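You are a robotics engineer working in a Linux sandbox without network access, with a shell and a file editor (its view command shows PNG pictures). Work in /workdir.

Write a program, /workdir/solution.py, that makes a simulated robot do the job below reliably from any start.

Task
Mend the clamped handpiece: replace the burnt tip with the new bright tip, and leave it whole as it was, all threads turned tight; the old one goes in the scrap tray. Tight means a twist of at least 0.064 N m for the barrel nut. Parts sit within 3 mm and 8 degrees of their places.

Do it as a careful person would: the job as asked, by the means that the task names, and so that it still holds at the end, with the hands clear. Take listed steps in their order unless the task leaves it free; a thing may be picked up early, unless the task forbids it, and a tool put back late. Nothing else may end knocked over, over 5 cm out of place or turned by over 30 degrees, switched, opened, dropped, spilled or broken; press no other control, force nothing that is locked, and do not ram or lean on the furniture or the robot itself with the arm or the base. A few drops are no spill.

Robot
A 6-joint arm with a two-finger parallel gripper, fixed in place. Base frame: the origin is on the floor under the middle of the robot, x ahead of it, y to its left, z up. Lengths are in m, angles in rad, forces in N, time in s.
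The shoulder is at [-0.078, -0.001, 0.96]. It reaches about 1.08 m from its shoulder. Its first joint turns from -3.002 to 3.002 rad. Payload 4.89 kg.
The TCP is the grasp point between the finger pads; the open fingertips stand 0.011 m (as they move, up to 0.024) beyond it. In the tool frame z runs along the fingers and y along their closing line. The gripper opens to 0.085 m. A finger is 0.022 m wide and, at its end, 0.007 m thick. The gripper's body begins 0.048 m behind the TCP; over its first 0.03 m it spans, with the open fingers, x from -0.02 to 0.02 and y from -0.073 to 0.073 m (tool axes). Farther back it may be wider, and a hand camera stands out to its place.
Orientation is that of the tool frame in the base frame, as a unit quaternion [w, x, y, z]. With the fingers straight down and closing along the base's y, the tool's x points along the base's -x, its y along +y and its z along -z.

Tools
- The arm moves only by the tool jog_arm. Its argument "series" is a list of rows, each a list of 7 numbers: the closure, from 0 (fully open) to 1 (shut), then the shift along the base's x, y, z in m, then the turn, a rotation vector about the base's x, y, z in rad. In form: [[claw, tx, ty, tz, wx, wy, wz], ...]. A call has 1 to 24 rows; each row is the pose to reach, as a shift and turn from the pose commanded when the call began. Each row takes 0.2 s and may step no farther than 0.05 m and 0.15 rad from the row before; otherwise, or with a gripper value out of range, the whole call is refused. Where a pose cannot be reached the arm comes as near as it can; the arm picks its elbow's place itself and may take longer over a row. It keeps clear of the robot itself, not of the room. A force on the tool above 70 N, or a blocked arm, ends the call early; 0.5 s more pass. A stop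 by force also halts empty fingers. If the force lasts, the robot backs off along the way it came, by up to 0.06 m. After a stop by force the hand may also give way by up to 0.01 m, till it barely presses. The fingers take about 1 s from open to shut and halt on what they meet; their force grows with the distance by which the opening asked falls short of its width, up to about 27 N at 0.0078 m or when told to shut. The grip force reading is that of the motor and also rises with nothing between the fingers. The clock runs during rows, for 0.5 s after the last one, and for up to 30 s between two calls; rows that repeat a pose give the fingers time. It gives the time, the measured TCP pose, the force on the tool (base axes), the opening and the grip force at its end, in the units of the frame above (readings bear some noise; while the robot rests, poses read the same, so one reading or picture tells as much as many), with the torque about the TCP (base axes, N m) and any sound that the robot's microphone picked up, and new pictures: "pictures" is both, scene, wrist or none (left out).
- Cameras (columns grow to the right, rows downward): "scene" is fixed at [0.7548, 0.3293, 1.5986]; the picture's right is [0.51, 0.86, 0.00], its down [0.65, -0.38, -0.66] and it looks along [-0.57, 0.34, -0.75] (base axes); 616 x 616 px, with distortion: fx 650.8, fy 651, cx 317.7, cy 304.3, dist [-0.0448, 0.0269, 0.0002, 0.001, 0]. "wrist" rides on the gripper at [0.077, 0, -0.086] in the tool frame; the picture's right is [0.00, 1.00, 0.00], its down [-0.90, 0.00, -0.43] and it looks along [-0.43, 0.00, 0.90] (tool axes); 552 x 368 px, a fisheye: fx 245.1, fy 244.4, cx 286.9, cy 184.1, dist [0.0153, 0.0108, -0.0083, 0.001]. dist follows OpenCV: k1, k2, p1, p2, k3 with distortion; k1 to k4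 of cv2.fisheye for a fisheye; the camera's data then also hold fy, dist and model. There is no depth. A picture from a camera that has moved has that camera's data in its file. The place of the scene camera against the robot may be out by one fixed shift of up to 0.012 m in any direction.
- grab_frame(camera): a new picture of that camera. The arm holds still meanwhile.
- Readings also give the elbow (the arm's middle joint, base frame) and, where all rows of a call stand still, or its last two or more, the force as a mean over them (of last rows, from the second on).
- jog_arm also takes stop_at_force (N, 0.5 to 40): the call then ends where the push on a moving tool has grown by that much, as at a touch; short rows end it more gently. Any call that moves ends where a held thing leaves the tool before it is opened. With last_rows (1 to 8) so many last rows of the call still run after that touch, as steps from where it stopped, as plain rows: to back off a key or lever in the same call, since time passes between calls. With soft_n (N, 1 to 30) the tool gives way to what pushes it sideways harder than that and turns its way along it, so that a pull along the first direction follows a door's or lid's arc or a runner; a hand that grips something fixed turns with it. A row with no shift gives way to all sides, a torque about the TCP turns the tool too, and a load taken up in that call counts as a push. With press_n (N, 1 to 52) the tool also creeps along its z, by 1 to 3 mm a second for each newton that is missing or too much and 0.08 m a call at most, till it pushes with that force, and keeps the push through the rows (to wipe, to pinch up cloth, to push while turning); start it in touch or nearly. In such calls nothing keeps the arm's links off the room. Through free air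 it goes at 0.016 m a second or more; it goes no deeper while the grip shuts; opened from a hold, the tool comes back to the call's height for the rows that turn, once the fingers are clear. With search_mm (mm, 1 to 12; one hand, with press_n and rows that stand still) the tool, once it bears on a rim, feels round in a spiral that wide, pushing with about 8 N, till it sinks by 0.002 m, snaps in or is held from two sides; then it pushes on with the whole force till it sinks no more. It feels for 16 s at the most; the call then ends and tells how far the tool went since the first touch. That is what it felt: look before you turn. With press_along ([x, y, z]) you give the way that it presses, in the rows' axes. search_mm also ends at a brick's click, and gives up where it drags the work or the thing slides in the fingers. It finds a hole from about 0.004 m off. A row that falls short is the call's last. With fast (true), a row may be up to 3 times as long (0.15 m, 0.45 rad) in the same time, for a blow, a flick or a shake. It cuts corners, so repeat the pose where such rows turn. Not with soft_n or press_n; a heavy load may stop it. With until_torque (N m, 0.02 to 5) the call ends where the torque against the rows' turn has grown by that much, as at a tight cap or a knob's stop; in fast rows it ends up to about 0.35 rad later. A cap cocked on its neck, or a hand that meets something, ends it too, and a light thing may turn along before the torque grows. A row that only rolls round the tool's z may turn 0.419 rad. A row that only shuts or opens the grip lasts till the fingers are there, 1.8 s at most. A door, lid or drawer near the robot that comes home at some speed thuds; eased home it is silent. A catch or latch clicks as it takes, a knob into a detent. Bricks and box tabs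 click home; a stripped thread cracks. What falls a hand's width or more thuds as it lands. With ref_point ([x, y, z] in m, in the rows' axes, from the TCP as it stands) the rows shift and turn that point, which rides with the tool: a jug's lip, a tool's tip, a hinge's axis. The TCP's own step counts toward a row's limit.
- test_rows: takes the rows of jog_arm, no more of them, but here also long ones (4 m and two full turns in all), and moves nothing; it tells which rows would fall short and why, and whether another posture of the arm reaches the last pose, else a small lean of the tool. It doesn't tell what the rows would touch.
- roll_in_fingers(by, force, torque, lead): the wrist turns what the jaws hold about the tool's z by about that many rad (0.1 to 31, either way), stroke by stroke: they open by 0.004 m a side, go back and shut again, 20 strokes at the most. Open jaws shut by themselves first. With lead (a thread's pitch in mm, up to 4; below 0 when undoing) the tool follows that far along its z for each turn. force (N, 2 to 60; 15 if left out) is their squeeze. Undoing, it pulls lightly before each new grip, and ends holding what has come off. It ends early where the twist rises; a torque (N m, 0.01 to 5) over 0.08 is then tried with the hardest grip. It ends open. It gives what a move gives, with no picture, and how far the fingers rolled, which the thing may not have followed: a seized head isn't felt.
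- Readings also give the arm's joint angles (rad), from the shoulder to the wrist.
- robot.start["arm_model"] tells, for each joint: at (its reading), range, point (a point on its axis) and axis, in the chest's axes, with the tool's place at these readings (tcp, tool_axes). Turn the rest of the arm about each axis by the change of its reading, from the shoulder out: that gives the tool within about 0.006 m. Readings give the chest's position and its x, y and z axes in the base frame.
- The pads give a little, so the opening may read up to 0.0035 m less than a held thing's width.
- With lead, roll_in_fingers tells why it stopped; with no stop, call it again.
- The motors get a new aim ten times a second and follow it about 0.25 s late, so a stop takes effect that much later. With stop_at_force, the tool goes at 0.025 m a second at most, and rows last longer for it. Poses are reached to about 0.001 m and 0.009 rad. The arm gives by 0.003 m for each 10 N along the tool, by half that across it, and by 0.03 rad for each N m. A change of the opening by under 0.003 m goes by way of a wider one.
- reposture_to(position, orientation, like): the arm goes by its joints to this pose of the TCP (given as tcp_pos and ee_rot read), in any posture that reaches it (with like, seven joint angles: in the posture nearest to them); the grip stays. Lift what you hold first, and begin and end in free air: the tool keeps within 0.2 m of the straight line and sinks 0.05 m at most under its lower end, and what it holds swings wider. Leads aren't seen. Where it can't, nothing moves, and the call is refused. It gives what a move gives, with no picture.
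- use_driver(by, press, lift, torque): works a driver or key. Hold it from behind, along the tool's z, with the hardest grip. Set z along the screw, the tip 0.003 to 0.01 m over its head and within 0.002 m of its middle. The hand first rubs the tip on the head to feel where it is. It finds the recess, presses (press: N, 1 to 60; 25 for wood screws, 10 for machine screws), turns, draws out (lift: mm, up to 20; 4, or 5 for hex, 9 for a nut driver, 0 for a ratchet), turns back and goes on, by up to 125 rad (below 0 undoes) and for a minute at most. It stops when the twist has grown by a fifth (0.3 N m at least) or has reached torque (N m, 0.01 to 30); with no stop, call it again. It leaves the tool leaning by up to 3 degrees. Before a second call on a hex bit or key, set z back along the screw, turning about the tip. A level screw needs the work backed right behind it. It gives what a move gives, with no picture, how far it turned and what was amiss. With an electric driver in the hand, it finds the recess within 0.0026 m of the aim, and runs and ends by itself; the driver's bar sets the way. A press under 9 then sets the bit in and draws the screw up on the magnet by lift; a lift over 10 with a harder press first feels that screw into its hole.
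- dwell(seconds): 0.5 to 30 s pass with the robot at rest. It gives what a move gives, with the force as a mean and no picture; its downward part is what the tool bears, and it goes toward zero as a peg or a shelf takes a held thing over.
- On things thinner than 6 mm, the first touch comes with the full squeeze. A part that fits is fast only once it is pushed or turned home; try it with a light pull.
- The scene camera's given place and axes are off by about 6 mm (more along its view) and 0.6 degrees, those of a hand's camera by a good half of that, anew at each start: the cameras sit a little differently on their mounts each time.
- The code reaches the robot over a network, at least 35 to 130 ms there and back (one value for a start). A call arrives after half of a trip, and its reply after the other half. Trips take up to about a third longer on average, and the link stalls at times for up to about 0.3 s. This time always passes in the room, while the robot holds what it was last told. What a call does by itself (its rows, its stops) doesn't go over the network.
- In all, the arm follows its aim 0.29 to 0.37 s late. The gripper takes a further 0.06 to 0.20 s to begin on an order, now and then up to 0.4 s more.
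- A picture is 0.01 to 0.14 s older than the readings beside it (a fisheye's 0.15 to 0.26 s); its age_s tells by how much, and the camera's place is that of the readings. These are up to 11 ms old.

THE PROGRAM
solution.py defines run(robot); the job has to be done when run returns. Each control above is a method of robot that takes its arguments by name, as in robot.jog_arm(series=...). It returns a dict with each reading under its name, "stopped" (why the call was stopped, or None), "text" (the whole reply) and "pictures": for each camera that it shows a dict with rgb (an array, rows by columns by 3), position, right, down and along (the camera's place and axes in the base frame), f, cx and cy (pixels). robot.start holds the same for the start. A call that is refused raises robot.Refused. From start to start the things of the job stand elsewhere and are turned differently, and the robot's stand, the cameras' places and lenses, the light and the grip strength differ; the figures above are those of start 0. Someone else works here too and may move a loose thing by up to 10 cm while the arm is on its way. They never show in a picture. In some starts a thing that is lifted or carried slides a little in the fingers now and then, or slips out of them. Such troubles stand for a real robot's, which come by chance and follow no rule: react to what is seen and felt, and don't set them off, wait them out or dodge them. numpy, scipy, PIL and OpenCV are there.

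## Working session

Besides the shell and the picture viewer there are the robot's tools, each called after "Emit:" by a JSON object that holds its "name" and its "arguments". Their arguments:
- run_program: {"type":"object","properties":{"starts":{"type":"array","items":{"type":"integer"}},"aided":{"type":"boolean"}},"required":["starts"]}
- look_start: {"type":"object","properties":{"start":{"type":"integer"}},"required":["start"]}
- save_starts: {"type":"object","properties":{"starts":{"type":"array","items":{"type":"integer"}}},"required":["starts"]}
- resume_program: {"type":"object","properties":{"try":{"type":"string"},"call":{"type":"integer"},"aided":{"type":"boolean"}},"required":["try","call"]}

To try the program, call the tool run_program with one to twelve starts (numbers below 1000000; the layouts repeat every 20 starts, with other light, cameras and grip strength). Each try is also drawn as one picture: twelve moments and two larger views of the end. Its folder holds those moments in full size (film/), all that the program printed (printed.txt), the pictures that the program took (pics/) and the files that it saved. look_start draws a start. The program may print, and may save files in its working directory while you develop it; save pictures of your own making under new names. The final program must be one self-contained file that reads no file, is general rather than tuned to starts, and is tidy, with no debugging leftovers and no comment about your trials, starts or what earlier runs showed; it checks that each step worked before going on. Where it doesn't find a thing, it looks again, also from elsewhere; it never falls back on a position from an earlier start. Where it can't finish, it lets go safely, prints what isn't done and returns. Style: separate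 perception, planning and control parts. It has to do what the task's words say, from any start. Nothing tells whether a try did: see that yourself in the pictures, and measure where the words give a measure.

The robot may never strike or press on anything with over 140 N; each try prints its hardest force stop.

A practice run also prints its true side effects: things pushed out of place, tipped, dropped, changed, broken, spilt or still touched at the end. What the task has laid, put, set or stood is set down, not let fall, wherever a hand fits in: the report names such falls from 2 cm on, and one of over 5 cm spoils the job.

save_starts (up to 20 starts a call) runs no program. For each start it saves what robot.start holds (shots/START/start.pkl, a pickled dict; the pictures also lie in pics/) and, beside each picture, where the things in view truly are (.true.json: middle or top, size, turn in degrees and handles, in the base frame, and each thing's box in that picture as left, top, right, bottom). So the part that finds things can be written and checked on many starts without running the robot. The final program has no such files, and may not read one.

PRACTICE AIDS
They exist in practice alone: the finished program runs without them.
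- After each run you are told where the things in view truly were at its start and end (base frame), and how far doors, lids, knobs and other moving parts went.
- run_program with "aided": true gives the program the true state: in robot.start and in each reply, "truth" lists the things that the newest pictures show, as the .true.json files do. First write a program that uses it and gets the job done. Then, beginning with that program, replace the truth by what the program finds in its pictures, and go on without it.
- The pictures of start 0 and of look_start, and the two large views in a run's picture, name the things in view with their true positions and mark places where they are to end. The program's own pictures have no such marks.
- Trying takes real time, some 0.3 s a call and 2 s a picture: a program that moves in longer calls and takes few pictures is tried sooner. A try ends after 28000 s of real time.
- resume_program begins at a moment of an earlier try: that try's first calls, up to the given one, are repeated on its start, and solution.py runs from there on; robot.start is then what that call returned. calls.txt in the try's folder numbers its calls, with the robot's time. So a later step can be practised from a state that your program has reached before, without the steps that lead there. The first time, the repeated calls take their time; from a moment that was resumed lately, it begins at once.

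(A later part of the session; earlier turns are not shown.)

```bash
cd /workdir && cat src/2_planning.py src/3_control.py
```

```text
# ------------------------------------------------------------------------------------------
# Planning
# ------------------------------------------------------------------------------------------
HAND_DOWN = Rotation.from_rotvec([np.pi, 0, 0])
FULL_OPENING = 0.085
FINGER_REACH = 0.024            # from the TCP to the ends of nearly shut fingers
NUT_HANG = 0.027                # from the TCP down to the foot of a held part
OLD_TIP_HANG = 0.036
NEW_TIP_HANG = 0.0305
NUT_OPENING = 0.040
TIP_OPENING = 0.028
CLUTTER_HEIGHT = 0.06           # assumed of whatever else stands on the bench


@dataclass
class Pose:
    """A pose of the hand.

    yaw is the heading of the hand camera's side with the fingers straight down; lean is the
    rotation vector that then tips the hand over.
    """
    point: np.ndarray
    yaw: float
    lean: np.ndarray = field(default_factory=lambda: np.zeros(3))

    @property
    def rotation(self):
        return Rotation.from_rotvec(self.lean) * Rotation.from_rotvec(self.yaw * UP) * HAND_DOWN

    @property
    def axis(self):
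        """The way the fingers point."""
        return self.rotation.apply(UP)

    def at(self, point):
        return Pose(np.asarray(point, float), self.yaw, self.lean)

    def raised(self, height):
        return self.at(self.point + height * UP)

    def backed(self, distance):
        return self.at(self.point - distance * self.axis)

    @staticmethod
    def of(point, rotation):
        turn_axis = np.cross(-UP, rotation.apply(UP))
        tilt = np.arctan2(np.linalg.norm(turn_axis), -rotation.apply(UP)[2])
        lean = turn_axis * tilt / max(np.linalg.norm(turn_axis), 1e-9)
        upright = Rotation.from_rotvec(-lean) * rotation
        return Pose(np.asarray(point, float), bearing(upright.apply([1, 0, 0])), lean)


def lean_toward(direction, tilt):
    """The lean that tips the top of the hand toward a heading."""
    return np.cross(UP, heading(direction)) * tilt


class Kinematics:
    """What the arm can reach, and the ways between poses that keep its last joint in range."""

    def __init__(self, start):
        model = start['arm_model']
        points = np.array(model['point']) + start['chest position']
        tcp = np.array(model['tcp']) + start['chest position']
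        lateral, wrist_axis, tool_axis = (np.array(model['axis'][n]) for n in (1, 5, 6))
        self.base = points[0]
        self.side_offset = (points[5] - points[0]) @ lateral
        self.stretch = sum(np.linalg.norm(np.cross(points[b] - points[a], lateral)) for a, b in ((1, 3), (3, 4)))
        self.wrist_offset = (points[5] - points[6]) @ wrist_axis
        self.hand_length = (tcp - points[5]) @ tool_axis

    def facing(self, pose):
        """The first joint's angle at a pose."""
        wrist = pose.point - self.hand_length * pose.axis - self.base
        return bearing(wrist) - np.arcsin(min(1.0, self.side_offset / np.hypot(*wrist[:2])))

    def neutral_yaw(self, point):
        """The yaw that has the last joint in the middle of its range."""
        return self.facing(Pose(point, 0.0)) + np.pi

    def shortfall(self, pose):
        """How far a pose lies beyond easy reach; negative within it."""
        lateral = heading(self.facing(pose) + np.pi / 2)
        inward = np.cross(lateral, pose.axis)
        joint = pose.point - self.hand_length * pose.axis + self.wrist_offset * inward / np.linalg.norm(inward)
        return np.linalg.norm(np.cross(joint - self.base, lateral)) - (self.stretch - 0.012)

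    def can_take(self, pose):
        inward = np.cross(heading(self.facing(pose) + np.pi / 2), pose.axis)
        sine = np.linalg.norm(inward)
        roll = np.arccos(np.clip(pose.rotation.apply([1, 0, 0]) @ inward / sine, -1, 1))
        return self.shortfall(pose) < 0 and sine > 0.5 and roll < 2.75

    def within_reach(self, pose):
        """The pose, drawn toward the robot as far as it takes to reach it."""
        while self.shortfall(pose) > 0 and level_distance(pose.point, self.base) > 0.3:
            pose = pose.at(pose.point - 0.005 * heading(bearing(pose.point - self.base)))
        return pose

    def path(self, start, goal, step):
        """Poses from start to goal, swinging round the robot, at most one step apart."""
        def coordinates(pose):
            offset = pose.point - self.base
            middle = self.facing(pose) + np.pi
            return np.array([np.hypot(*offset[:2]), bearing(offset), offset[2],
                             middle + wrapped(pose.yaw - middle), *pose.lean])

        a, b = coordinates(start), coordinates(goal)
        length = np.linalg.norm([b[0] - a[0], max(a[0], b[0]) * (b[1] - a[1]), b[2] - a[2]])
        turn = abs(b[3] - a[3]) + np.linalg.norm(b[4:] - a[4:])
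        count = max(1, int(np.ceil(max(length / step, turn / 0.13))))
        return [Pose(self.base + c[0] * heading(c[1]) + c[2] * UP, c[3], c[4:])
                for c in np.linspace(a, b, count + 1)[1:]]


def hand_balls(opening):
    """The hand above its fingertips as balls: x, y, z in the tool frame, and radius."""
    half = opening / 2
    one_side = [(0, half + 0.003, 0.0, 0.012), (0, half + 0.02, -0.03, 0.018), (0, 0.052, -0.07, 0.024),
                (-0.043, 0.012, -0.1, 0.022)]
    middle = [(0, 0, -0.075, 0.025), (0.055, 0, -0.12, 0.012), (0.083, 0, -0.102, 0.023)]
    body = [(0, 0, -z, 0.043) for z in (0.125, 0.16, 0.2, 0.24)]
    return np.array(one_side + [(x, -y, z, r) for x, y, z, r in one_side] + middle + body)


def clearance(pose, opening, columns):
    """The least gap between the hand and upright columns, given as rows of x, y, radius, top."""
    balls = hand_balls(opening)
    centres = pose.point + pose.rotation.apply(balls[:, :3])
    beside = np.linalg.norm(centres[:, None, :2] - columns[:, :2], axis=-1) - columns[:, 2]
    above = centres[:, None, 2] - columns[:, 3]
    gaps = np.where(np.maximum(beside, above) > 0, np.hypot(beside.clip(0), above.clip(0)), np.maximum(beside, above))
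    return float((gaps - balls[:, 3:]).min())


class Workplace:
    """What is known of the bench and the things on it, and the poses that follow from that."""

    def __init__(self, kinematics, clamp, views):
        self.kinematics = kinematics
        self.bench = clamp.point[2] - SCREW_HEIGHT
        self.axis = at_height(clamp.point, self.bench)
        self.safe_height = self.bench + HANDPIECE_TOP + 0.055
        self.map = BenchMap(views, self.axis)
        self.tray = None
        self.rack = None
        self.nut = None             # its foot, while it stands on the bench

    def on_axis(self, height):
        """The upright pose on the handpiece's axis, at a height above the bench."""
        return Pose(self.axis + height * UP, self.kinematics.neutral_yaw(self.axis))

    def columns(self, apart_from):
        """The things that the hand has to keep clear of, but for the one at this place."""
        things = [(self.axis, HANDLE_RADIUS, HANDPIECE_TOP), (self.axis, CLAMP_RADIUS - 0.008, CLAMP_HEIGHT)]
        loose = [(self.nut, NUT_RADIUS, NUT_LENGTH)] if self.nut is not None else []
        if self.rack is not None:
            loose += [(foot, TIP_RADIUS, RACK_HEIGHT + TIP_LENGTH) for foot in peg_feet(self.rack)
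                      if level_distance(self.rack.point, apart_from) > PEG_OFFSET + 0.01]
        things += [thing for thing in loose if level_distance(thing[0], apart_from) > 0.01]
        return np.array([(point[0], point[1], radius, self.bench + top) for point, radius, top in things])

    def clutter(self):
        """Columns for the broad things on the map, other than those of the job."""
        points = self.map.points[::5, ::5][ndimage.binary_erosion(self.map.cluttered, iterations=3)[::5, ::5]]
        for known in [self.axis] + [thing.point for thing in (self.tray, self.rack) if thing is not None]:
            points = points[np.linalg.norm(points[:, :2] - known[:2], axis=1) > 0.055]
        return np.column_stack([points[:, :2], np.full((len(points), 2), [0.005, self.bench + CLUTTER_HEIGHT])])

    def best_pose(self, options, opening, yaw_now):
        """Of (pose, cost) options, the reachable one with most room and least turning."""
        clutter = self.clutter()
        rated = []
        for pose, cost in options:
            room = clearance(pose, opening, self.columns(pose.point))
            if self.kinematics.can_take(pose) and room > 0.003:
                loose_room = clearance(pose, opening, clutter) if len(clutter) else 1.0
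                neutral = self.kinematics.neutral_yaw(pose.point)
                turn = abs(wrapped(pose.yaw - neutral) - wrapped(yaw_now - neutral))
                rated.append((min(room, 0.025) + 0.3 * min(loose_room, 0.01) - 0.001 * turn - cost, pose))
        if not rated:
            raise Unfinished('the hand has no room there')
        return max(rated, key=lambda entry: entry[0])[1]

    def upright_pose(self, point, opening, yaw_now):
        """The best pose with the fingers straight down at a point."""
        options = [(Pose(point, yaw_now + turn), 0.0) for turn in np.arange(24) * np.pi / 12]
        return self.best_pose(options, opening, yaw_now)

    def tray_pose(self, hang, yaw_now):
        """The pose that rests a held tip's foot on the tray's floor, tilted to lie down along the tray."""
        options = []
        for tilt, end, skew, side in product((0.55, 0.3), (0, np.pi), (0, -0.5, 0.5), (0, np.pi)):
            direction = self.tray.yaw + end + skew
            pose = Pose(np.zeros(3), direction + side, lean_toward(direction, tilt))
            foot = at_height(self.tray.point, self.bench + TRAY_FLOOR + TIP_RADIUS * np.sin(tilt))
            foot -= (TIP_LENGTH / 2 - 0.002) * heading(direction)
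            options.append((pose.at(foot - hang * pose.axis), 0.008 * abs(skew) + 0.02 * (0.55 - tilt)))
        return self.best_pose(options, TIP_OPENING, yaw_now)

    def free_spots(self):
        """Bare places near the handpiece where a part can stand, best first."""
        points, room = self.map.points[::3, ::3].reshape(-1, 3), self.map.room[::3, ::3].ravel()
        for thing in (self.tray, self.rack):
            if thing is not None:
                room = np.minimum(room, np.linalg.norm(points[:, :2] - thing.point[:2], axis=1) - 0.04)
        distance = np.linalg.norm(points - self.axis, axis=1)
        score = np.where((distance > 0.1) & (room > 0.022), np.minimum(room, 0.07) - 0.25 * distance, -np.inf)
        spots = []
        for index in np.argsort(-score)[:np.isfinite(score).sum()]:
            point = points[index]
            if all(level_distance(point, spot) > 0.04 for spot in spots) and len(spots) < 6:
                if self.kinematics.shortfall(Pose(at_height(point, self.safe_height), 0.0)) < 0:
                    spots.append(point)
        return spots


# ------------------------------------------------------------------------------------------
# Control
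# ------------------------------------------------------------------------------------------
class Slipped(Exception):
    """The held part has left the fingers."""


class Arm:
    """The robot's motions, in terms of poses."""
    ROWS_PER_CALL = 22

    def __init__(self, robot):
        self.robot = robot
        self.reading = robot.start
        self.kinematics = Kinematics(robot.start)
        self.mount = np.zeros(6)
        self.closure = 0.0
        self.holding = False

    @property
    def pose(self):
        w, x, y, z = self.reading['ee_rot']
        return Pose.of(self.reading['tcp_pos'], Rotation.from_quat([x, y, z, w]))

    @property
    def width(self):
        return self.reading['gripper_width']

    def jog(self, poses, **options):
        """Pass through poses in one call. Returns why it stopped early, or None."""
        now = self.pose
        rows = [[self.closure, *(pose.point - now.point), *(pose.rotation * now.rotation.inv()).as_rotvec()]
                for pose in poses]
        self.reading = self.robot.jog_arm(series=np.array(rows).tolist(), **options)
        stopped = self.reading['stopped']
        if self.holding and stopped:
            self.reading = self.robot.dwell(seconds=0.5)
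        if self.holding and self.width < TIP_RADIUS:
            self.holding = False
            raise Slipped
        return stopped

    def move(self, goal, step=0.045, **options):
        """Go to a pose. Returns whether the arm got through without being stopped."""
        for _ in range(40):
            path = self.kinematics.path(self.pose, goal, step)
            if self.jog(path[:self.ROWS_PER_CALL], **options):
                return False
            if len(path) <= self.ROWS_PER_CALL:
                return True
        return False

    def go(self, goal, step=0.045):
        """Go to a pose through free air."""
        if not (self.move(goal, step) or self.move(goal, 0.01, stop_at_force=10)):
            raise Unfinished('the arm is blocked')
        if np.linalg.norm(self.pose.point - goal.point) > 0.02:
            raise Unfinished('the arm cannot reach')

    def settle(self, goal, tolerance=0.0006):
        """Correct the hand's small errors of place at a pose that it has come to."""
        for _ in range(8):
            error = goal.point - self.pose.point
            tilt = np.linalg.norm(goal.lean - self.pose.lean)
            if np.hypot(*error[:2]) < tolerance and abs(error[2]) < 0.001 and tilt < 0.01:
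                return
            self.move(goal.at(goal.point - 0.2 * error), stop_at_force=10)

    def approach(self, goal):
        """Go the last stretch to a pose warily. Returns False if the hand met something."""
        if not self.move(goal, 0.005, stop_at_force=8):
            return False
        self.settle(goal)
        return True

    def feel_down(self, goal):
        """Creep down toward a pose till the hand or its load touches. Returns whether it did."""
        last_touch = np.inf
        for _ in range(4):
            if self.move(goal, 0.0005, stop_at_force=2.5):
                return False
            if last_touch - self.pose.point[2] < 0.001:
                break
            last_touch = self.pose.point[2]
        return True

    def search(self, force, radius_mm):
        """Press the held part down, feeling for the seat that takes it."""
        self.jog([self.pose] * 3, press_n=force, search_mm=radius_mm, press_along=[0, 0, -1])

    def open(self, opening):
        self.holding = False
        self.closure = 1 - opening / FULL_OPENING
        self.jog([self.pose] * 2)

    def close_on(self, thickness):
        """Shut the fingers. Returns whether they hold something of about this thickness."""
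        self.closure = 1.0
        self.jog([self.pose] * 3)
        self.holding = thickness - 0.0035 < self.width < thickness + 0.0025
        return self.holding

    def roll(self, angle, **options):
        """Turn the nut along its thread. Returns the angle turned and why that ended, or ''."""
        self.reading = self.robot.roll_in_fingers(by=angle, force=20, lead=np.sign(angle) * THREAD_PITCH_MM, **options)
        self.holding = self.width < 2 * NUT_RADIUS + 0.0025
        self.closure = 1.0 if self.holding else 1 - self.width / FULL_OPENING
        return abs(self.reading.get('fingers rolled', 0.0)), self.reading['stopped'] or ''

    def look(self):
        """The hand camera's view, taken once the arm is at rest."""
        self.jog([self.pose] * 2)
        view = View(self.robot.grab_frame(camera='wrist')['pictures']['wrist'], self.mount)
        fingertip = self.pose.point + self.pose.rotation.apply([0.011, 0, FINGER_REACH])
        view.blind_row = view.project(fingertip)[1] - 10
        return view

    def look_at_scene(self):
        return View(self.robot.grab_frame(camera='scene')['pictures']['scene'])
```

```bash
cd /workdir && cat src/4_job.py src/debug.py
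```

```text
# ------------------------------------------------------------------------------------------
# The job
# ------------------------------------------------------------------------------------------
TIGHTENING_TORQUE = 0.11        # N m, well above the 0.064 asked for
THREAD_ANGLE = 2 * np.pi * THREAD_LENGTH * 1000 / THREAD_PITCH_MM
ATTEMPTS = 6


class Job:
    def __init__(self, robot):
        self.arm = Arm(robot)
        self.kinematics = self.arm.kinematics
        self.scene = View(robot.start['pictures']['scene'])
        self.place = None

    # -- getting about -----------------------------------------------------------------------

    def rise(self):
        """Take the hand up to where it passes over everything."""
        pose = self.arm.pose
        if pose.point[2] < self.place.safe_height - 0.012:
            clear = self.kinematics.within_reach(pose.at(at_height(pose.point, self.place.safe_height)))
            if pose.point[2] < self.place.bench + 0.08:
                self.arm.go(pose.at(at_height(pose.point, self.place.bench + 0.1)), 0.03)
            self.arm.go(clear)

    def go_over(self, pose, extra_height=0.0):
        """Travel at a safe height to above a pose."""
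        self.rise()
        self.arm.go(self.kinematics.within_reach(pose.at(at_height(pose.point, self.place.safe_height + extra_height))))

    def look_over(self, point, yaw=None, extra_height=0.0):
        """A view from above a point."""
        if yaw is None:
            neutral = self.kinematics.neutral_yaw(point)
            yaw = neutral + np.clip(wrapped(self.arm.pose.yaw - neutral), -2, 2)
        self.go_over(Pose(point - 0.05 * heading(yaw), yaw), extra_height)
        return self.arm.look()

    def views_about(self, point):
        """Views of the bench about a point: from above it, then from all round."""
        yield self.look_over(point)
        neutral = self.kinematics.neutral_yaw(point)
        for turn in (0, -np.pi / 2, np.pi / 2):
            yield self.look_over(point + 0.08 * heading(neutral + turn), neutral + turn, 0.04)
        yield self.look_over(point - 0.08 * heading(neutral), neutral, 0.04)

    def locate(self, find, near, name):
        """What find(view, near, radius) finds about a place, seen in the end from right above."""
        for view in self.views_about(near):
            found = find(view, near, 0.25)
            if found is not None and level_distance(found.point, view.position) > 0.06:
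                found = find(self.look_over(found.point), found.point, 0.12)
            if found is not None:
                return found
        raise Unfinished(f'the {name} is not to be seen')

    # -- survey ------------------------------------------------------------------------------

    def first_sight_of_clamp(self):
        """Find the clamp with the hand camera, where the scene camera suggests or by a sweep."""
        height = max(self.arm.pose.point[2], USUAL_BENCH_HEIGHT + 0.35)

        def clamp_below(point):
            yaw = self.kinematics.neutral_yaw(point)
            pose = Pose(at_height(point - 0.07 * heading(yaw), height), yaw)
            self.arm.go(self.kinematics.within_reach(pose))
            view = self.arm.look()
            for patch in clamp_candidates(view, point, 0.4):
                clamp = find_screws(view, patch, 0.035, 0.15)
                if clamp is not None:
                    return clamp
            return None

        base = at_height(self.kinematics.base, USUAL_BENCH_HEIGHT + SCREW_HEIGHT)
        for fresh in (False, True):
            for point in clamp_candidates(self.arm.look_at_scene() if fresh else self.scene, base, 1.0):
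                clamp = clamp_below(point)
                if clamp is not None:
                    return clamp
        seen_from_scene = self.scene.on_level(self.scene.position + self.scene.axes[:, 2], base[2])
        for turn in (0, 0.35, -0.35, 0.7, -0.7, 1.05, -1.05):
            clamp = clamp_below(base + 0.65 * heading(bearing(seen_from_scene - base) + turn))
            if clamp is not None:
                return clamp
        raise Unfinished('the clamp is not to be seen')

    def survey(self):
        """Measure the hand camera's mount and the handpiece's place, and map the bench."""
        clamp = self.first_sight_of_clamp()
        neutral = self.kinematics.neutral_yaw(clamp.point)
        square = neutral + wrapped(clamp.yaw - neutral, np.pi / 2)
        outward = neutral + np.pi
        above = clamp.point + (HANDPIECE_TOP + 0.045) * UP
        views = []
        for extra_height in (0.0, 0.03, 0.06):
            for turn, tilt in ((-1, 0), (-1, 0.45), (0, 0), (1, 0.45), (1, 0)):
                point = above + extra_height * UP + tilt * (0.09 * heading(outward) + 0.045 * UP)
                pose = Pose(point, square + turn * np.pi / 2, lean_toward(neutral, tilt))
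                self.arm.go(self.kinematics.within_reach(pose))
                views.append(self.arm.look())
            mount, measured, agreeing = calibrate(views, clamp)
            if agreeing >= 5:
                break
        else:
            raise Unfinished('the views of the clamp do not agree')
        self.arm.mount = mount
        views = [view.remounted(mount) for view in views]
        self.place = place = Workplace(self.kinematics, measured, views)
        for view in reversed(views):
            place.tray = place.tray or find_tray(view, place.bench, place.axis, 0.25)
            place.rack = place.rack or find_loaded_rack(view, place.bench, place.axis, 0.25)

    # -- the nut -----------------------------------------------------------------------------

    def straddle_axis(self, height, opening):
        """Bring the open fingers down the handpiece's axis to a height."""
        pose = self.place.on_axis(height)
        self.go_over(pose)
        self.arm.open(opening)
        if not self.arm.approach(pose):
            raise Unfinished('the fingers met something at the handpiece')

    def lift_off_axis(self):
        """Draw the held part up off the handpiece without prying at what is inside it."""
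        pose = self.place.on_axis(0)
        top = Pose(at_height(pose.point, self.place.safe_height), self.arm.pose.yaw)
        while self.arm.pose.point[2] < top.point[2] - 0.012:
            stage = top.at(at_height(top.point, min(top.point[2], self.arm.pose.point[2] + 0.025)))
            if not self.arm.move(stage, 0.003, stop_at_force=12):
                return False
        return True

    def unscrew_nut(self):
        """Ends with the nut in the fingers, above the handpiece."""
        self.straddle_axis(NUT_SEAT + NUT_HANG, NUT_OPENING)
        if not self.arm.close_on(2 * NUT_RADIUS):
            raise Unfinished('the barrel nut is not between the fingers')
        turned, options = 0.0, {}
        while turned < 3 * THREAD_ANGLE:
            angle, stopped = self.arm.roll(-31, **options)
            turned += max(angle, 5.0 if stopped else 0.0)
            if self.arm.holding and self.lift_off_axis():
                return
            if stopped:
                options = {'torque': 0.3}
            self.recentre(min(turned / THREAD_ANGLE, 1) * THREAD_LENGTH)
        raise Unfinished('the barrel nut does not come off')

    def recentre(self, nut_rise):
        """Set the open fingers square about the nut again, between spells of turning."""
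        if self.arm.holding:
            self.arm.open(NUT_OPENING)
        self.arm.settle(self.place.on_axis(NUT_SEAT + nut_rise + NUT_HANG))

    def stand_nut(self):
        """Stand the held nut on a bare spot of the bench."""
        for spot in self.place.free_spots():
            pose = self.place.upright_pose(spot + NUT_HANG * UP, NUT_OPENING, self.arm.pose.yaw)
            if is_bare(self.look_over(spot, pose.yaw), spot, 0.02):
                self.go_over(pose)
                self.set_down(pose)
                self.place.nut = at_height(self.arm.pose.point, self.place.bench)
                self.arm.open(NUT_OPENING)
                self.arm.go(self.arm.pose.raised(0.07), 0.015)
                return
        raise Unfinished('there is no bare spot for the barrel nut')

    def set_down(self, pose):
        """Lower the held part till it rests, which should be at about this pose."""
        self.arm.go(pose.raised(0.04))
        self.arm.move(pose.raised(0.008), 0.004, stop_at_force=4)
        if not self.arm.feel_down(pose.raised(-0.008)):
            raise Unfinished('the part found nothing to rest on')

    def pick_up_nut(self):
        place, arm = self.place, self.arm

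        def find(view, near, radius):
            foot = find_standing_nut(view, place.bench, near, radius)
            return None if foot is None else Placed(foot)

        for _ in range(ATTEMPTS):
            place.nut = self.locate(find, place.nut, 'barrel nut').point
            pose = place.upright_pose(place.nut + NUT_HANG * UP, NUT_OPENING, arm.pose.yaw)
            self.go_over(pose)
            arm.open(NUT_OPENING)
            arm.go(pose.raised(0.1))
            foot = find_standing_nut(arm.look(), place.bench, place.nut, 0.006)
            if foot is None:
                continue
            pose = pose.at(foot + NUT_HANG * UP)
            arm.go(pose.raised(0.06))
            if arm.approach(pose) and arm.close_on(2 * NUT_RADIUS):
                return
            arm.open(NUT_OPENING)
        raise Unfinished('the barrel nut could not be picked up')

    def thread_on(self, seat, hang, top, force):
        """Push the held part over the handpiece's top and down to its seat. Returns whether it sits."""
        over = self.place.on_axis(top + hang + 0.012)
        self.go_over(over)
        for radius_mm in (4, 7):
            self.arm.approach(over)
            self.arm.search(force, radius_mm)
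            if self.arm.pose.point[2] < self.place.bench + seat + hang + 0.012:
                return True
            self.arm.go(self.arm.pose.at(at_height(self.arm.pose.point, over.point[2])), 0.004)
        return False

    def tighten_nut(self):
        """Turn the nut, which rests on the start of its thread, till it is tight."""
        turned = 0.0
        while turned < 3 * THREAD_ANGLE:
            angle, stopped = self.arm.roll(31, torque=TIGHTENING_TORQUE)
            turned += angle
            if 'rose to the torque' in stopped:
                return turned > 0.8 * THREAD_ANGLE
            turned += 5.0 if stopped else 0.0
            self.recentre(max(1 - turned / THREAD_ANGLE, 0) * THREAD_LENGTH)
        return False

    # -- the tips ----------------------------------------------------------------------------

    def pull_old_tip(self):
        self.straddle_axis(TIP_SEAT + OLD_TIP_HANG, TIP_OPENING)
        if not (self.arm.close_on(2 * TIP_RADIUS) and self.lift_off_axis()):
            raise Unfinished('the burnt tip does not come off the heater')

    def locate_tray(self):
        place = self.place
        place.tray = self.locate(lambda view, near, radius: find_tray(view, place.bench, near, radius),
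                                 place.tray.point if place.tray else place.axis, 'scrap tray')

    def lay_in_tray(self):
        place, arm = self.place, self.arm
        for _ in range(ATTEMPTS):
            self.locate_tray()
            pose = place.tray_pose(OLD_TIP_HANG, arm.pose.yaw)
            self.go_over(pose.backed(0.11))
            arm.go(pose.backed(0.11))
            tray = follow_tray(arm.look(), place.tray)
            if tray is not None and level_distance(tray.point, place.tray.point) < 0.005:
                self.set_down(pose)
                arm.open(TIP_OPENING - 0.004)
                arm.go(arm.pose.backed(0.04), 0.01)
                return
        raise Unfinished('the scrap tray does not stay in place')

    def pick_up_new_tip(self):
        place, arm = self.place, self.arm
        for _ in range(ATTEMPTS):
            place.rack = self.locate(lambda view, near, radius: find_loaded_rack(view, place.bench, near, radius),
                                     place.rack.point if place.rack else place.axis, 'bright tip')
            pose = place.upright_pose(peg_feet(place.rack)[0] + NEW_TIP_HANG * UP, TIP_OPENING, arm.pose.yaw)
            self.go_over(pose)
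            arm.open(TIP_OPENING)
            arm.go(pose.raised(0.085))
            rack = follow_rack(arm.look(), place.rack)
            if rack is None:
                continue
            pose = pose.at(peg_feet(rack)[0] + NEW_TIP_HANG * UP)
            arm.go(pose.raised(0.045))
            if arm.approach(pose) and arm.close_on(2 * TIP_RADIUS):
                arm.go(arm.pose.raised(0.02), 0.003)
                return
            arm.open(TIP_OPENING)
        raise Unfinished('the bright tip could not be picked up')

    # -- the steps ---------------------------------------------------------------------------

    def take_nut_off(self):
        self.unscrew_nut()
        self.stand_nut()

    def scrap_old_tip(self):
        self.pull_old_tip()
        self.lay_in_tray()
        view = self.look_over(self.place.tray.point)
        tray = find_tray(view, self.place.bench, self.place.tray.point, 0.12)
        if tray is None or not tray_holds_tip(view, tray, self.place.bench):
            raise Unfinished('the burnt tip is not in the tray')

    def fit_new_tip(self):
        self.pick_up_new_tip()
        if not self.thread_on(TIP_SEAT, NEW_TIP_HANG, HEATER_TOP, 6):
            raise Unfinished('the bright tip does not go on the heater')
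        self.arm.open(TIP_OPENING)

    def put_nut_back(self):
        self.pick_up_nut()
        self.place.nut = None
        if not self.thread_on(NUT_SEAT + THREAD_LENGTH, NUT_HANG, HANDPIECE_TOP, 5):
            raise Unfinished('the barrel nut does not go over the tip')
        if not self.tighten_nut():
            raise Unfinished('the barrel nut does not turn tight')
        self.arm.open(NUT_OPENING)
        self.rise()


def run(robot):
    job = Job(robot)
    steps = [('finding the handpiece', job.survey),
             ('taking the barrel nut off', job.take_nut_off),
             ('scrapping the burnt tip', job.scrap_old_tip),
             ('fitting the bright tip', job.fit_new_tip),
             ('screwing the barrel nut tight', job.put_nut_back)]
    for index, (_, step) in enumerate(steps):
        try:
            step()
        except (Unfinished, Slipped, robot.Refused) as trouble:
            print(f"Stopped: {trouble!r}. Not done: {', '.join(name for name, _ in steps[index:])}.")
            debug_look(job)
            return
    print('Done: the bright tip is fitted, the nut is tight and the burnt tip is in the tray.')


# ---- development only ----
import pickle, traceback
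_SKIP = ('clock', 'tcp_pos', 'ee_rot', 'wrist_force', 'torque', 'gripper_width', 'finger_force', 'joint angles', 'elbow', 'chest', 'joints allow', 'mean force')
_LOG = []
_FILE = []
class _Spy:
    def __init__(self, robot):
        self._r = robot; self.start = robot.start; self.Refused = robot.Refused; self.n = 0
    def __getattr__(self, name):
        def call(**kw):
            r = getattr(self._r, name)(**kw); self.n += 1
            where = '>'.join(f.name for f in traceback.extract_stack()[:-1] if f.name not in ('run', '_run', 'jog', '<module>', '_run_module_as_main', '_run_code', 'move', 'go'))[-60:]
            opts = {k: v for k, v in kw.items() if k != 'series'}
            if name == 'grab_frame':
                _LOG.append((self.n, where, r['pictures'], r.get('truth'), self.last))
                tr = [(t['name'], t.get('centre', t.get('top')), t.get('yaw'), t.get('tilt')) for t in r.get('truth') or [] if t['name'] in ('barrel nut', 'burnt tip', 'bright tip', 'scrap')]
                _FILE.append(f'{self.n} {where} PIC {tr}')
            else:
                self.last = {k: r[k] for k in ('tcp_pos', 'ee_rot', 'gripper_width')}
                extra = [l for l in r['text'].split('\n') if not l.startswith(_SKIP)]
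                _FILE.append(f"{self.n} {where} {opts or ''} t{r['clock']} p{r['tcp_pos']} F{r.get('mean force', r['wrist_force'])} w{r['gripper_width']} j7 {r['joint angles'][6]} {' '.join(extra)[:200]}")
            return r
        return call
def debug_look(job):
    try:
        job.rise()
        for v in job.views_about(job.place.axis): pass
        job.arm.look_at_scene()
    except Exception as e:
        print('debug look failed', repr(e))
_run = run
_JOBS = []
_init = Job.__init__
def _spy_init(self, robot):
    _init(self, robot); _JOBS.append(self)
Job.__init__ = _spy_init
def run(robot):
    try:
        _run(_Spy(robot))
    finally:
        j = _JOBS[-1]
        open('trace.txt', 'w').write('\n'.join(_FILE) + '\n')
        pickle.dump((j.arm.mount, j.place and j.place.axis, _LOG), open('log.pkl', 'wb'))
```

```bash
cd /workdir && ls runs runs/019_start21 && cut -c1-260 runs/019_start21/trace.txt
```

```text
runs:
002_start2
003_start2
004_start2
005_start2
006_start2
007_start2
008_start2
009_start2
010_start2
011_start2
012_start2
013_start2
016_start20
016_start21
016_start23
016_start24
016_start25
016_start26
016_start27
016_start28
016_start29
016_start30
017_start20
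018_start20
019_start20
019_start21

runs/019_start21:
calls.txt
film
film.png
log.pkl
pics
printed.txt
solution.py
trace.txt
1 survey>first_sight_of_clamp>clamp_below  t3.5 p[0.6447, 0.2168, 1.2297] F[-0.1, 0.1, 0.9] w0.085 j7 -0.002 
2 survey>first_sight_of_clamp>clamp_below>look  t4.6 p[0.6445, 0.2173, 1.2296] F[0.24, 0.14, -0.22] w0.085 j7 0.0 
3 survey>first_sight_of_clamp>clamp_below>look PIC [('bright tip', [0.53, 0.111, 0.79], 7.0, 0), ('barrel nut', [0.57, 0.19, 0.913], 0.0, 0), ('scrap', [0.615, 0.064, 0.764], 133.0, None)]
4 survey  t8.6 p[0.5672, 0.1883, 1.0112] F[0.6, 0.6, 1.6] w0.085 j7 1.682 
5 survey>look  t9.6 p[0.5672, 0.1884, 1.0111] F[0.03, -0.36, 0.14] w0.085 j7 1.682 
6 survey>look PIC [('bright tip', [0.53, 0.111, 0.79], 7.0, 0), ('barrel nut', [0.57, 0.19, 0.913], 0.0, 0), ('burnt tip', [0.57, 0.19, 0.931], 0.0, 0), ('scrap', [0.615, 0.064, 0.764], 133.0, None)]
7 survey  t11.2 p[0.6084, 0.1904, 1.0299] F[1.1, -0.1, 0.4] w0.085 j7 1.677 
8 survey>look  t12.2 p[0.6083, 0.1904, 1.0297] F[-0.2, 0.14, 0.1] w0.085 j7 1.677 
9 survey>look PIC [('bright tip', [0.53, 0.111, 0.79], 7.0, 0), ('barrel nut', [0.57, 0.19, 0.913], 0.0, 0), ('burnt tip', [0.57, 0.19, 0.931], 0.0, 0), ('scrap', [0.615, 0.064, 0.764], 133.0, None)]
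10 survey  t16.2 p[0.5661, 0.1879, 1.0087] F[0.1, -0.8, 0.2] w0.085 j7 0.112 
11 survey>look  t17.2 p[0.5661, 0.188, 1.0089] F[-0.17, -0.04, 0.03] w0.085 j7 0.113 
12 survey>look PIC [('bright tip', [0.53, 0.111, 0.79], 7.0, 0), ('barrel nut', [0.57, 0.19, 0.913], 0.0, 0), ('burnt tip', [0.57, 0.19, 0.931], 0.0, 0), ('scrap', [0.615, 0.064, 0.764], 133.0, None)]
13 survey  t21.2 p[0.6072, 0.1904, 1.0293] F[-0.6, 0.7, 0.8] w0.085 j7 -1.463 
14 survey>look  t22.3 p[0.6072, 0.1903, 1.0293] F[-0.03, -0.04, 0.18] w0.085 j7 -1.461 
15 survey>look PIC [('bright tip', [0.53, 0.111, 0.79], 7.0, 0), ('barrel nut', [0.57, 0.19, 0.913], 0.0, 0), ('burnt tip', [0.57, 0.19, 0.931], 0.0, 0), ('scrap', [0.615, 0.064, 0.764], 133.0, None)]
16 survey  t23.8 p[0.5667, 0.1885, 1.0104] F[0.2, 0.2, -0.5] w0.085 j7 -1.454 
17 survey>look  t24.9 p[0.567, 0.1887, 1.0108] F[0.07, -0.03, -0.26] w0.085 j7 -1.454 
18 survey>look PIC [('bright tip', [0.53, 0.111, 0.79], 7.0, 0), ('barrel nut', [0.57, 0.19, 0.913], 0.0, 0), ('burnt tip', [0.57, 0.19, 0.931], 0.0, 0), ('scrap', [0.615, 0.064, 0.764], 133.0, None)]
19 take_nut_off>unscrew_nut>straddle_axis>go_over  t29.6 p[0.5709, 0.1888, 1.0062] F[-0.2, -0.1, 0.7] w0.085 j7 -0.002 
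20 take_nut_off>unscrew_nut>straddle_axis>open  t31.2 p[0.5709, 0.1889, 1.0061] F[0.04, -0.21, 0.03] w0.0408 j7 -0.003 
21 take_nut_off>unscrew_nut>straddle_axis>approach {'stop_at_force': 8} t35.7 p[0.5702, 0.1893, 0.9141] F[0.8, -0.2, -0.2] w0.0408 j7 -0.003 
22 take_nut_off>unscrew_nut>close_on  t37.6 p[0.5701, 0.1896, 0.9141] F[0.01, 1.03, 0.23] w0.0174 j7 -0.002 
23 take_nut_off>unscrew_nut>roll {'by': -31, 'force': 20, 'lead': np.float64(-0.75)} t102.3 p[0.5701, 0.1898, 0.9168] F[-0.02, 0.0, -0.03] w0.0272 j7 -2.602 fingers rolled: -15.184 strokes: 6
24 take_nut_off>unscrew_nut>recentre>settle {'stop_at_force': 10} t107.2 p[0.5705, 0.1893, 0.9153] F[-0.2, -0.1, 0.1] w0.0272 j7 0.002 
25 take_nut_off>unscrew_nut>roll {'by': -31, 'force': 20, 'lead': np.float64(-0.75)} t173.1 p[0.5707, 0.1894, 0.9165] F[-0.04, 0.03, 0.01] w0.0265 j7 -2.611 fingers rolled: -15.184 strokes: 6
26 take_nut_off>unscrew_nut>recentre>settle {'stop_at_force': 10} t178.0 p[0.5698, 0.1888, 0.918] F[-0.5, -0.4, 0.6] w0.0265 j7 -0.003 
27 take_nut_off>unscrew_nut>recentre>settle {'stop_at_force': 10} t178.9 p[0.5705, 0.1895, 0.9171] F[-0.5, -0.4, 0.7] w0.026 j7 0.003 
28 take_nut_off>unscrew_nut>roll {'by': -31, 'force': 20, 'lead': np.float64(-0.75)} t229.6 p[0.5696, 0.1901, 0.9258] F[0.1, 0.2, -1.0] w0.0174 j7 -2.609 fingers rolled: -12.043 strokes: 5 stopped: it has come off its thread and is still held
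29 take_nut_off>unscrew_nut>lift_off_axis {'stop_at_force': 12} t232.1 p[0.5704, 0.1898, 0.9509] F[0.8, 0.3, -0.1] w0.0174 j7 -2.611 
30 take_nut_off>unscrew_nut>lift_off_axis {'stop_at_force': 12} t234.5 p[0.5698, 0.1883, 0.9759] F[0.9, 0.2, 0.9] w0.0174 j7 -2.618 
31 take_nut_off>unscrew_nut>lift_off_axis {'stop_at_force': 12} t237.0 p[0.5698, 0.1895, 1.0011] F[-0.3, 0.6, 0.5] w0.0174 j7 -2.611 
32 take_nut_off>stand_nut>look_over>go_over  t238.4 p[0.6716, 0.1446, 1.0072] F[0.1, -0.4, 0.4] w0.0174 j7 -2.702 
33 take_nut_off>stand_nut>look_over>look  t239.5 p[0.6712, 0.1449, 1.0071] F[-0.1, 0.07, -0.15] w0.0174 j7 -2.7 
34 take_nut_off>stand_nut>look_over>look PIC [('bright tip', [0.53, 0.111, 0.79], 7.0, 0), ('barrel nut', [0.672, 0.145, 1.003], -96.0, 1), ('scrap', [0.615, 0.064, 0.764], 133.0, None)]
35 take_nut_off>stand_nut>go_over  t240.7 p[0.7163, 0.1254, 1.0083] F[0.2, -0.7, 0.4] w0.0174 j7 -2.735 
36 take_nut_off>stand_nut>set_down  t242.4 p[0.7158, 0.1273, 0.8277] F[-0.1, 0.9, 0.9] w0.0089 j7 -2.73 
37 take_nut_off>stand_nut>set_down {'stop_at_force': 4} t243.4 p[0.7155, 0.1272, 0.8277] F[0.6, 0.0, 0.1] w0.0089 j7 -2.73 stopped in row 2: the force on the tool changed by as much as was asked; the commanded pose now lies on the row's line, as far along as t
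38 take_nut_off>stand_nut>set_down {'seconds': 0.5} t244.5 p[0.7156, 0.1273, 0.8277] F[0.06, -0.24, 0.33] w0.0089 j7 -2.73 
39 take_nut_off>stand_nut>set_down>feel_down {'stop_at_force': 2.5} t245.9 p[0.7163, 0.1266, 0.8278] F[-0.8, 0.1, 0.8] w0.0089 j7 -2.73 stopped in row 4: the force on the tool changed by as much as was asked; the commanded pose now lies on the row's line, as f
40 take_nut_off>stand_nut>set_down>feel_down {'seconds': 0.5} t247.0 p[0.7163, 0.1267, 0.8278] F[0.0, -0.08, 0.34] w0.0089 j7 -2.73 
41 take_nut_off>stand_nut>set_down>feel_down {'stop_at_force': 2.5} t248.5 p[0.7153, 0.1262, 0.8278] F[0.1, 0.2, 0.5] w0.0089 j7 -2.731 stopped in row 5: the force on the tool changed by as much as was asked; the commanded pose now lies on the row's line, as f
42 take_nut_off>stand_nut>set_down>feel_down {'seconds': 0.5} t249.5 p[0.7154, 0.1262, 0.8278] F[-0.19, 0.1, 0.14] w0.0089 j7 -2.73 
43 take_nut_off>stand_nut>open  t251.2 p[0.7154, 0.1262, 0.8278] F[-0.06, -0.17, 0.1] w0.04 j7 -2.73 
44 take_nut_off>stand_nut  t252.8 p[0.7159, 0.1258, 0.8964] F[0.0, 0.6, -0.9] w0.04 j7 -2.731 
45 scrap_old_tip>pull_old_tip>straddle_axis>go_over>rise  t254.1 p[0.7158, 0.1269, 1.0083] F[0.3, 0.3, 0.0] w0.04 j7 -2.73 
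46 scrap_old_tip>pull_old_tip>straddle_axis>go_over  t259.0 p[0.5692, 0.1888, 1.0077] F[-0.7, 0.1, -0.2] w0.04 j7 0.0 
47 scrap_old_tip>pull_old_tip>straddle_axis>open  t260.3 p[0.5693, 0.1888, 1.0076] F[0.15, 0.0, -0.07] w0.028 j7 -0.002 
48 scrap_old_tip>pull_old_tip>straddle_axis>approach {'stop_at_force': 8} t263.6 p[0.5707, 0.1894, 0.9467] F[-0.4, 0.5, -0.3] w0.028 j7 -0.005 
49 scrap_old_tip>pull_old_tip>close_on  t265.7 p[0.5707, 0.1895, 0.9466] F[-0.06, 0.25, -0.1] w0.0066 j7 -0.005 
50 scrap_old_tip>pull_old_tip>lift_off_axis {'stop_at_force': 12} t268.2 p[0.5691, 0.1883, 0.9715] F[0.1, 0.1, 0.4] w0.0066 j7 -0.005 
51 scrap_old_tip>pull_old_tip>lift_off_axis {'stop_at_force': 12} t270.7 p[0.5708, 0.1896, 0.9967] F[-0.1, -0.5, -0.6] w0.0066 j7 -0.003 
52 lay_in_tray>locate_tray>locate>views_about>look_over>go_over  t272.1 p[0.6653, 0.0684, 1.0088] F[-0.3, 1.0, -0.1] w0.0054 j7 -0.222 
53 ip>lay_in_tray>locate_tray>locate>views_about>look_over>look  t273.2 p[0.6651, 0.0686, 1.0085] F[-0.15, -0.11, -0.32] w0.0054 j7 -0.222 
54 ip>lay_in_tray>locate_tray>locate>views_about>look_over>look PIC [('bright tip', [0.53, 0.111, 0.79], 7.0, 0), ('barrel nut', [0.716, 0.125, 0.787], -94.0, 0), ('burnt tip', [0.663, 0.068, 1.036], -16.0, 1), ('scrap', [0.615, 0.064, 0.764], 133.0, None)]
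55 scrap_old_tip>lay_in_tray>go_over  t279.2 p[0.5815, 0.0283, 1.006] F[0.0, -0.9, 0.2] w0.0054 j7 1.792 
56 scrap_old_tip>lay_in_tray>go_over  t280.2 p[0.5729, 0.0243, 1.0073] F[-0.1, 1.1, -0.2] w0.0054 j7 1.963 
57 scrap_old_tip>lay_in_tray  t281.5 p[0.5745, 0.025, 0.8912] F[0.5, -0.2, -1.3] w0.0054 j7 1.979 
58 scrap_old_tip>lay_in_tray>look  t282.6 p[0.5745, 0.0248, 0.891] F[-0.15, 0.03, 0.01] w0.0054 j7 1.976 
59 scrap_old_tip>lay_in_tray>look PIC [('bright tip', [0.53, 0.111, 0.79], 7.0, 0), ('barrel nut', [0.716, 0.125, 0.787], -94.0, 0), ('burnt tip', [0.566, 0.016, 0.915], -162.0, 31), ('scrap', [0.615, 0.064, 0.764], 133.0, None)]
60 scrap_old_tip>lay_in_tray>set_down  t283.8 p[0.6178, 0.0656, 0.8375] F[-0.4, 0.3, -0.1] w0.0054 j7 2.121 
61 scrap_old_tip>lay_in_tray>set_down {'stop_at_force': 4} t286.3 p[0.6131, 0.0617, 0.804] F[0.5, -0.3, -0.3] w0.0054 j7 2.096 
62 scrap_old_tip>lay_in_tray>set_down>feel_down {'stop_at_force': 2.5} t291.4 p[0.6146, 0.0615, 0.7931] F[0.2, -0.8, -0.3] w0.0054 j7 2.096 
63 scrap_old_tip>lay_in_tray>set_down>feel_down {'stop_at_force': 2.5} t293.7 p[0.6158, 0.0641, 0.7904] F[0.6, 0.3, 1.4] w0.0054 j7 2.114 stopped in row 9: the force on the tool changed by as much as was asked; the commanded pose now lies on the row's line, as
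64 scrap_old_tip>lay_in_tray>set_down>feel_down {'seconds': 0.5} t294.8 p[0.6159, 0.0641, 0.7904] F[-0.32, -0.15, 0.49] w0.0054 j7 2.114 
65 scrap_old_tip>lay_in_tray>set_down>feel_down {'stop_at_force': 2.5} t296.4 p[0.6157, 0.0638, 0.7904] F[1.2, -0.1, -0.7] w0.0054 j7 2.103 stopped in row 4: the force on the tool changed by as much as was asked; the commanded pose now lies on the row's line, 
66 scrap_old_tip>lay_in_tray>set_down>feel_down {'seconds': 0.5} t297.5 p[0.6158, 0.0638, 0.7904] F[0.05, -0.34, -0.1] w0.0054 j7 2.103 
67 scrap_old_tip>lay_in_tray>open  t298.9 p[0.6158, 0.0638, 0.7906] F[-0.26, -0.07, 0.63] w0.0234 j7 2.103 
68 scrap_old_tip>lay_in_tray  t300.7 p[0.6008, 0.0491, 0.8236] F[0.0, 0.1, -0.3] w0.0234 j7 2.056 
69 scrap_old_tip>look_over>go_over>rise  t301.7 p[0.6005, 0.0491, 0.8611] F[-0.3, 0.5, -0.8] w0.0234 j7 2.056 
70 scrap_old_tip>look_over>go_over>rise  t303.2 p[0.6002, 0.048, 1.0055] F[-1.1, 0.2, 0.0] w0.0234 j7 2.054 
71 scrap_old_tip>look_over>go_over  t305.2 p[0.5895, 0.0226, 1.0088] F[-0.7, -0.2, 0.5] w0.0234 j7 1.911 
72 scrap_old_tip>look_over>look  t306.3 p[0.5897, 0.0224, 1.0089] F[-0.21, -0.24, -0.38] w0.0234 j7 1.913 
73 scrap_old_tip>look_over>look PIC [('bright tip', [0.53, 0.111, 0.79], 7.0, 0), ('barrel nut', [0.716, 0.125, 0.787], -94.0, 0), ('burnt tip', [0.593, 0.022, 0.981], -162.0, 58), ('scrap', [0.582, 0.011, 0.986], 148.0, None)]
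74 debug_look>views_about>look_over>go_over  t308.1 p[0.5543, 0.1412, 1.0066] F[-0.7, 0.5, -0.8] w0.0234 j7 1.908 
75 debug_look>views_about>look_over>look  t309.1 p[0.5543, 0.1412, 1.0065] F[-0.02, 0.19, -0.09] w0.0234 j7 1.909 
76 debug_look>views_about>look_over>look PIC [('bright tip', [0.53, 0.111, 0.79], 7.0, 0), ('barrel nut', [0.716, 0.125, 0.787], -94.0, 0), ('burnt tip', [0.558, 0.141, 0.978], -147.0, 58), ('scrap', [0.55, 0.128, 0.984], 161.0, None)]
77 debug_look>views_about>look_over>go_over  t313.1 p[0.5401, 0.1869, 1.0488] F[-1.2, -0.2, 0.0] w0.0234 j7 0.0 
78 debug_look>views_about>look_over>look  t314.2 p[0.5401, 0.1869, 1.0488] F[-0.21, 0.01, -0.49] w0.0234 j7 0.002 
79 debug_look>views_about>look_over>look PIC [('bright tip', [0.53, 0.111, 0.79], 7.0, 0), ('barrel nut', [0.716, 0.125, 0.787], -94.0, 0), ('burnt tip', [0.539, 0.19, 1.021], -33.0, 58), ('scrap', [0.554, 0.188, 1.026], -84.0, None)]
80 debug_look>views_about>look_over>go_over  t317.6 p[0.5672, 0.219, 1.0467] F[-0.1, 0.4, 0.7] w0.0234 j7 1.625 
81 debug_look>views_about>look_over>look  t318.6 p[0.5672, 0.2188, 1.0467] F[-0.01, -0.08, -0.19] w0.0234 j7 1.623 
82 debug_look>views_about>look_over>look PIC [('bright tip', [0.53, 0.111, 0.79], 7.0, 0), ('barrel nut', [0.716, 0.125, 0.787], -94.0, 0), ('burnt tip', [0.57, 0.221, 1.018], -123.0, 58), ('scrap', [0.569, 0.205, 1.024], -174.0, None)]
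83 debug_look>views_about>look_over>go_over  t323.8 p[0.5724, 0.1676, 1.0475] F[0.4, 0.4, -0.5] w0.0234 j7 -1.23 
84 debug_look>views_about>look_over>go_over  t325.1 p[0.5733, 0.159, 1.047] F[0.6, -0.7, -0.1] w0.0234 j7 -1.632 
85 debug_look>views_about>look_over>look  t326.1 p[0.5732, 0.1591, 1.047] F[0.03, 0.02, -0.49] w0.0234 j7 -1.628 
86 debug_look>views_about>look_over>look PIC [('bright tip', [0.53, 0.111, 0.79], 7.0, 0), ('barrel nut', [0.716, 0.125, 0.787], -94.0, 0), ('burnt tip', [0.57, 0.157, 1.019], 57.0, 58), ('scrap', [0.572, 0.173, 1.024], 6.0, None)]
87 debug_look>views_about>look_over>go_over  t329.5 p[0.6993, 0.2032, 1.0474] F[-0.4, 0.1, -0.5] w0.0234 j7 0.002 
88 debug_look>views_about>look_over>look  t330.6 p[0.6993, 0.2031, 1.0477] F[0.07, 0.01, -0.06] w0.0234 j7 -0.002 
89 debug_look>views_about>look_over>look PIC [('bright tip', [0.53, 0.111, 0.79], 7.0, 0), ('barrel nut', [0.716, 0.125, 0.787], -94.0, 0), ('burnt tip', [0.698, 0.206, 1.019], -33.0, 58), ('scrap', [0.713, 0.205, 1.025], -84.0, None)]
90 debug_look>look_at_scene PIC [('bright tip', [0.53, 0.111, 0.79], 7.0, 0), ('barrel nut', [0.716, 0.125, 0.787], -94.0, 0), ('burnt tip', [0.698, 0.206, 1.019], -33.0, 58), ('scrap', [0.713, 0.205, 1.025], -84.0, None)]
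```

```bash
cd /workdir && cat runs/019_start21/printed.txt | head -30; ls runs/013_start2 runs/013_start2/film runs/013_start2/pics | head -80; cat dev/load.py; cat shots/20/pics/*scene.true.json | head -c 1800
```

```text
Stopped: Unfinished('the burnt tip is not in the tray'). Not done: scrapping the burnt tip, fitting the bright tip, screwing the barrel nut tight.
runs/013_start2:
calls.txt
film
film.png
pics
printed.txt
solution.py

runs/013_start2/film:
00_314s.png
01_332s.png
02_359s.png
03_423s.png
04_484s.png
05_517s.png
06_574s.png
07_604s.png
08_637s.png
09_671s.png
10_707s.png
11_726s.png

runs/013_start2/pics:
183_wrist.json
183_wrist.png
212_wrist.json
212_wrist.png
241_wrist.json
241_wrist.png
270_wrist.json
270_wrist.png
299_wrist.json
299_wrist.png
327_wrist.json
327_wrist.png
import pickle,sys,numpy as np,os
sys.path.insert(0,'dev')
from sol import *
np.set_printoptions(precision=4,suppress=True,linewidth=200)
def survey(s):
    st,data=pickle.load(open(f'runs/016_start{s}/data.pkl','rb'))
    T={t['name']:t for t in st['truth']}
    n=np.array(T['barrel nut']['centre'])
    V={d[0]:View(d[1],blind_row=205) for d in data}
    f=f'/tmp/cal{s}.npy'
    if not os.path.exists(f):
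        cl=find_screws(V['c0'],at_height(n,0.77),0.035,0.15)
        m,cl2,k=calibrate([V[x] for x in ('over','c0','c1','c2','t1','t2')],cl)
        np.save(f,np.r_[m,cl2.point,cl2.yaw])
    x=np.load(f)
    return T,{k:v.remounted(x[:6]) for k,v in V.items()},Placed(x[6:9],x[9])
STARTS=[20,21,23,24,25,26,27,28,29,30]
{"time_s": 0.0, "things": [{"name": "bright tip", "centre": [0.438, 0.602, 0.79], "size": [0.006, 0.006, 0.042], "yaw": 58.0, "tilt": 0, "foot_top_z": [0.769, 0.811], "box": [301, 437, 306, 461]}, {"name": "barrel nut", "centre": [0.41, 0.679, 0.913], "size": [0.018, 0.017, 0.054], "yaw": 45.0, "tilt": 0, "foot_top_z": [0.886, 0.939], "box": [335, 396, 351, 439]}, {"name": "burnt tip", "centre": [0.41, 0.679, 0.931], "size": [0.006, 0.006, 0.042], "yaw": 45.0, "tilt": 0, "foot_top_z": [0.91, 0.952], "box": [342, 390, 346, 400]}, {"name": "scrap", "top": [0.538, 0.646, 0.764], "size": [0.05, 0.074], "yaw": 114.0}]}
```

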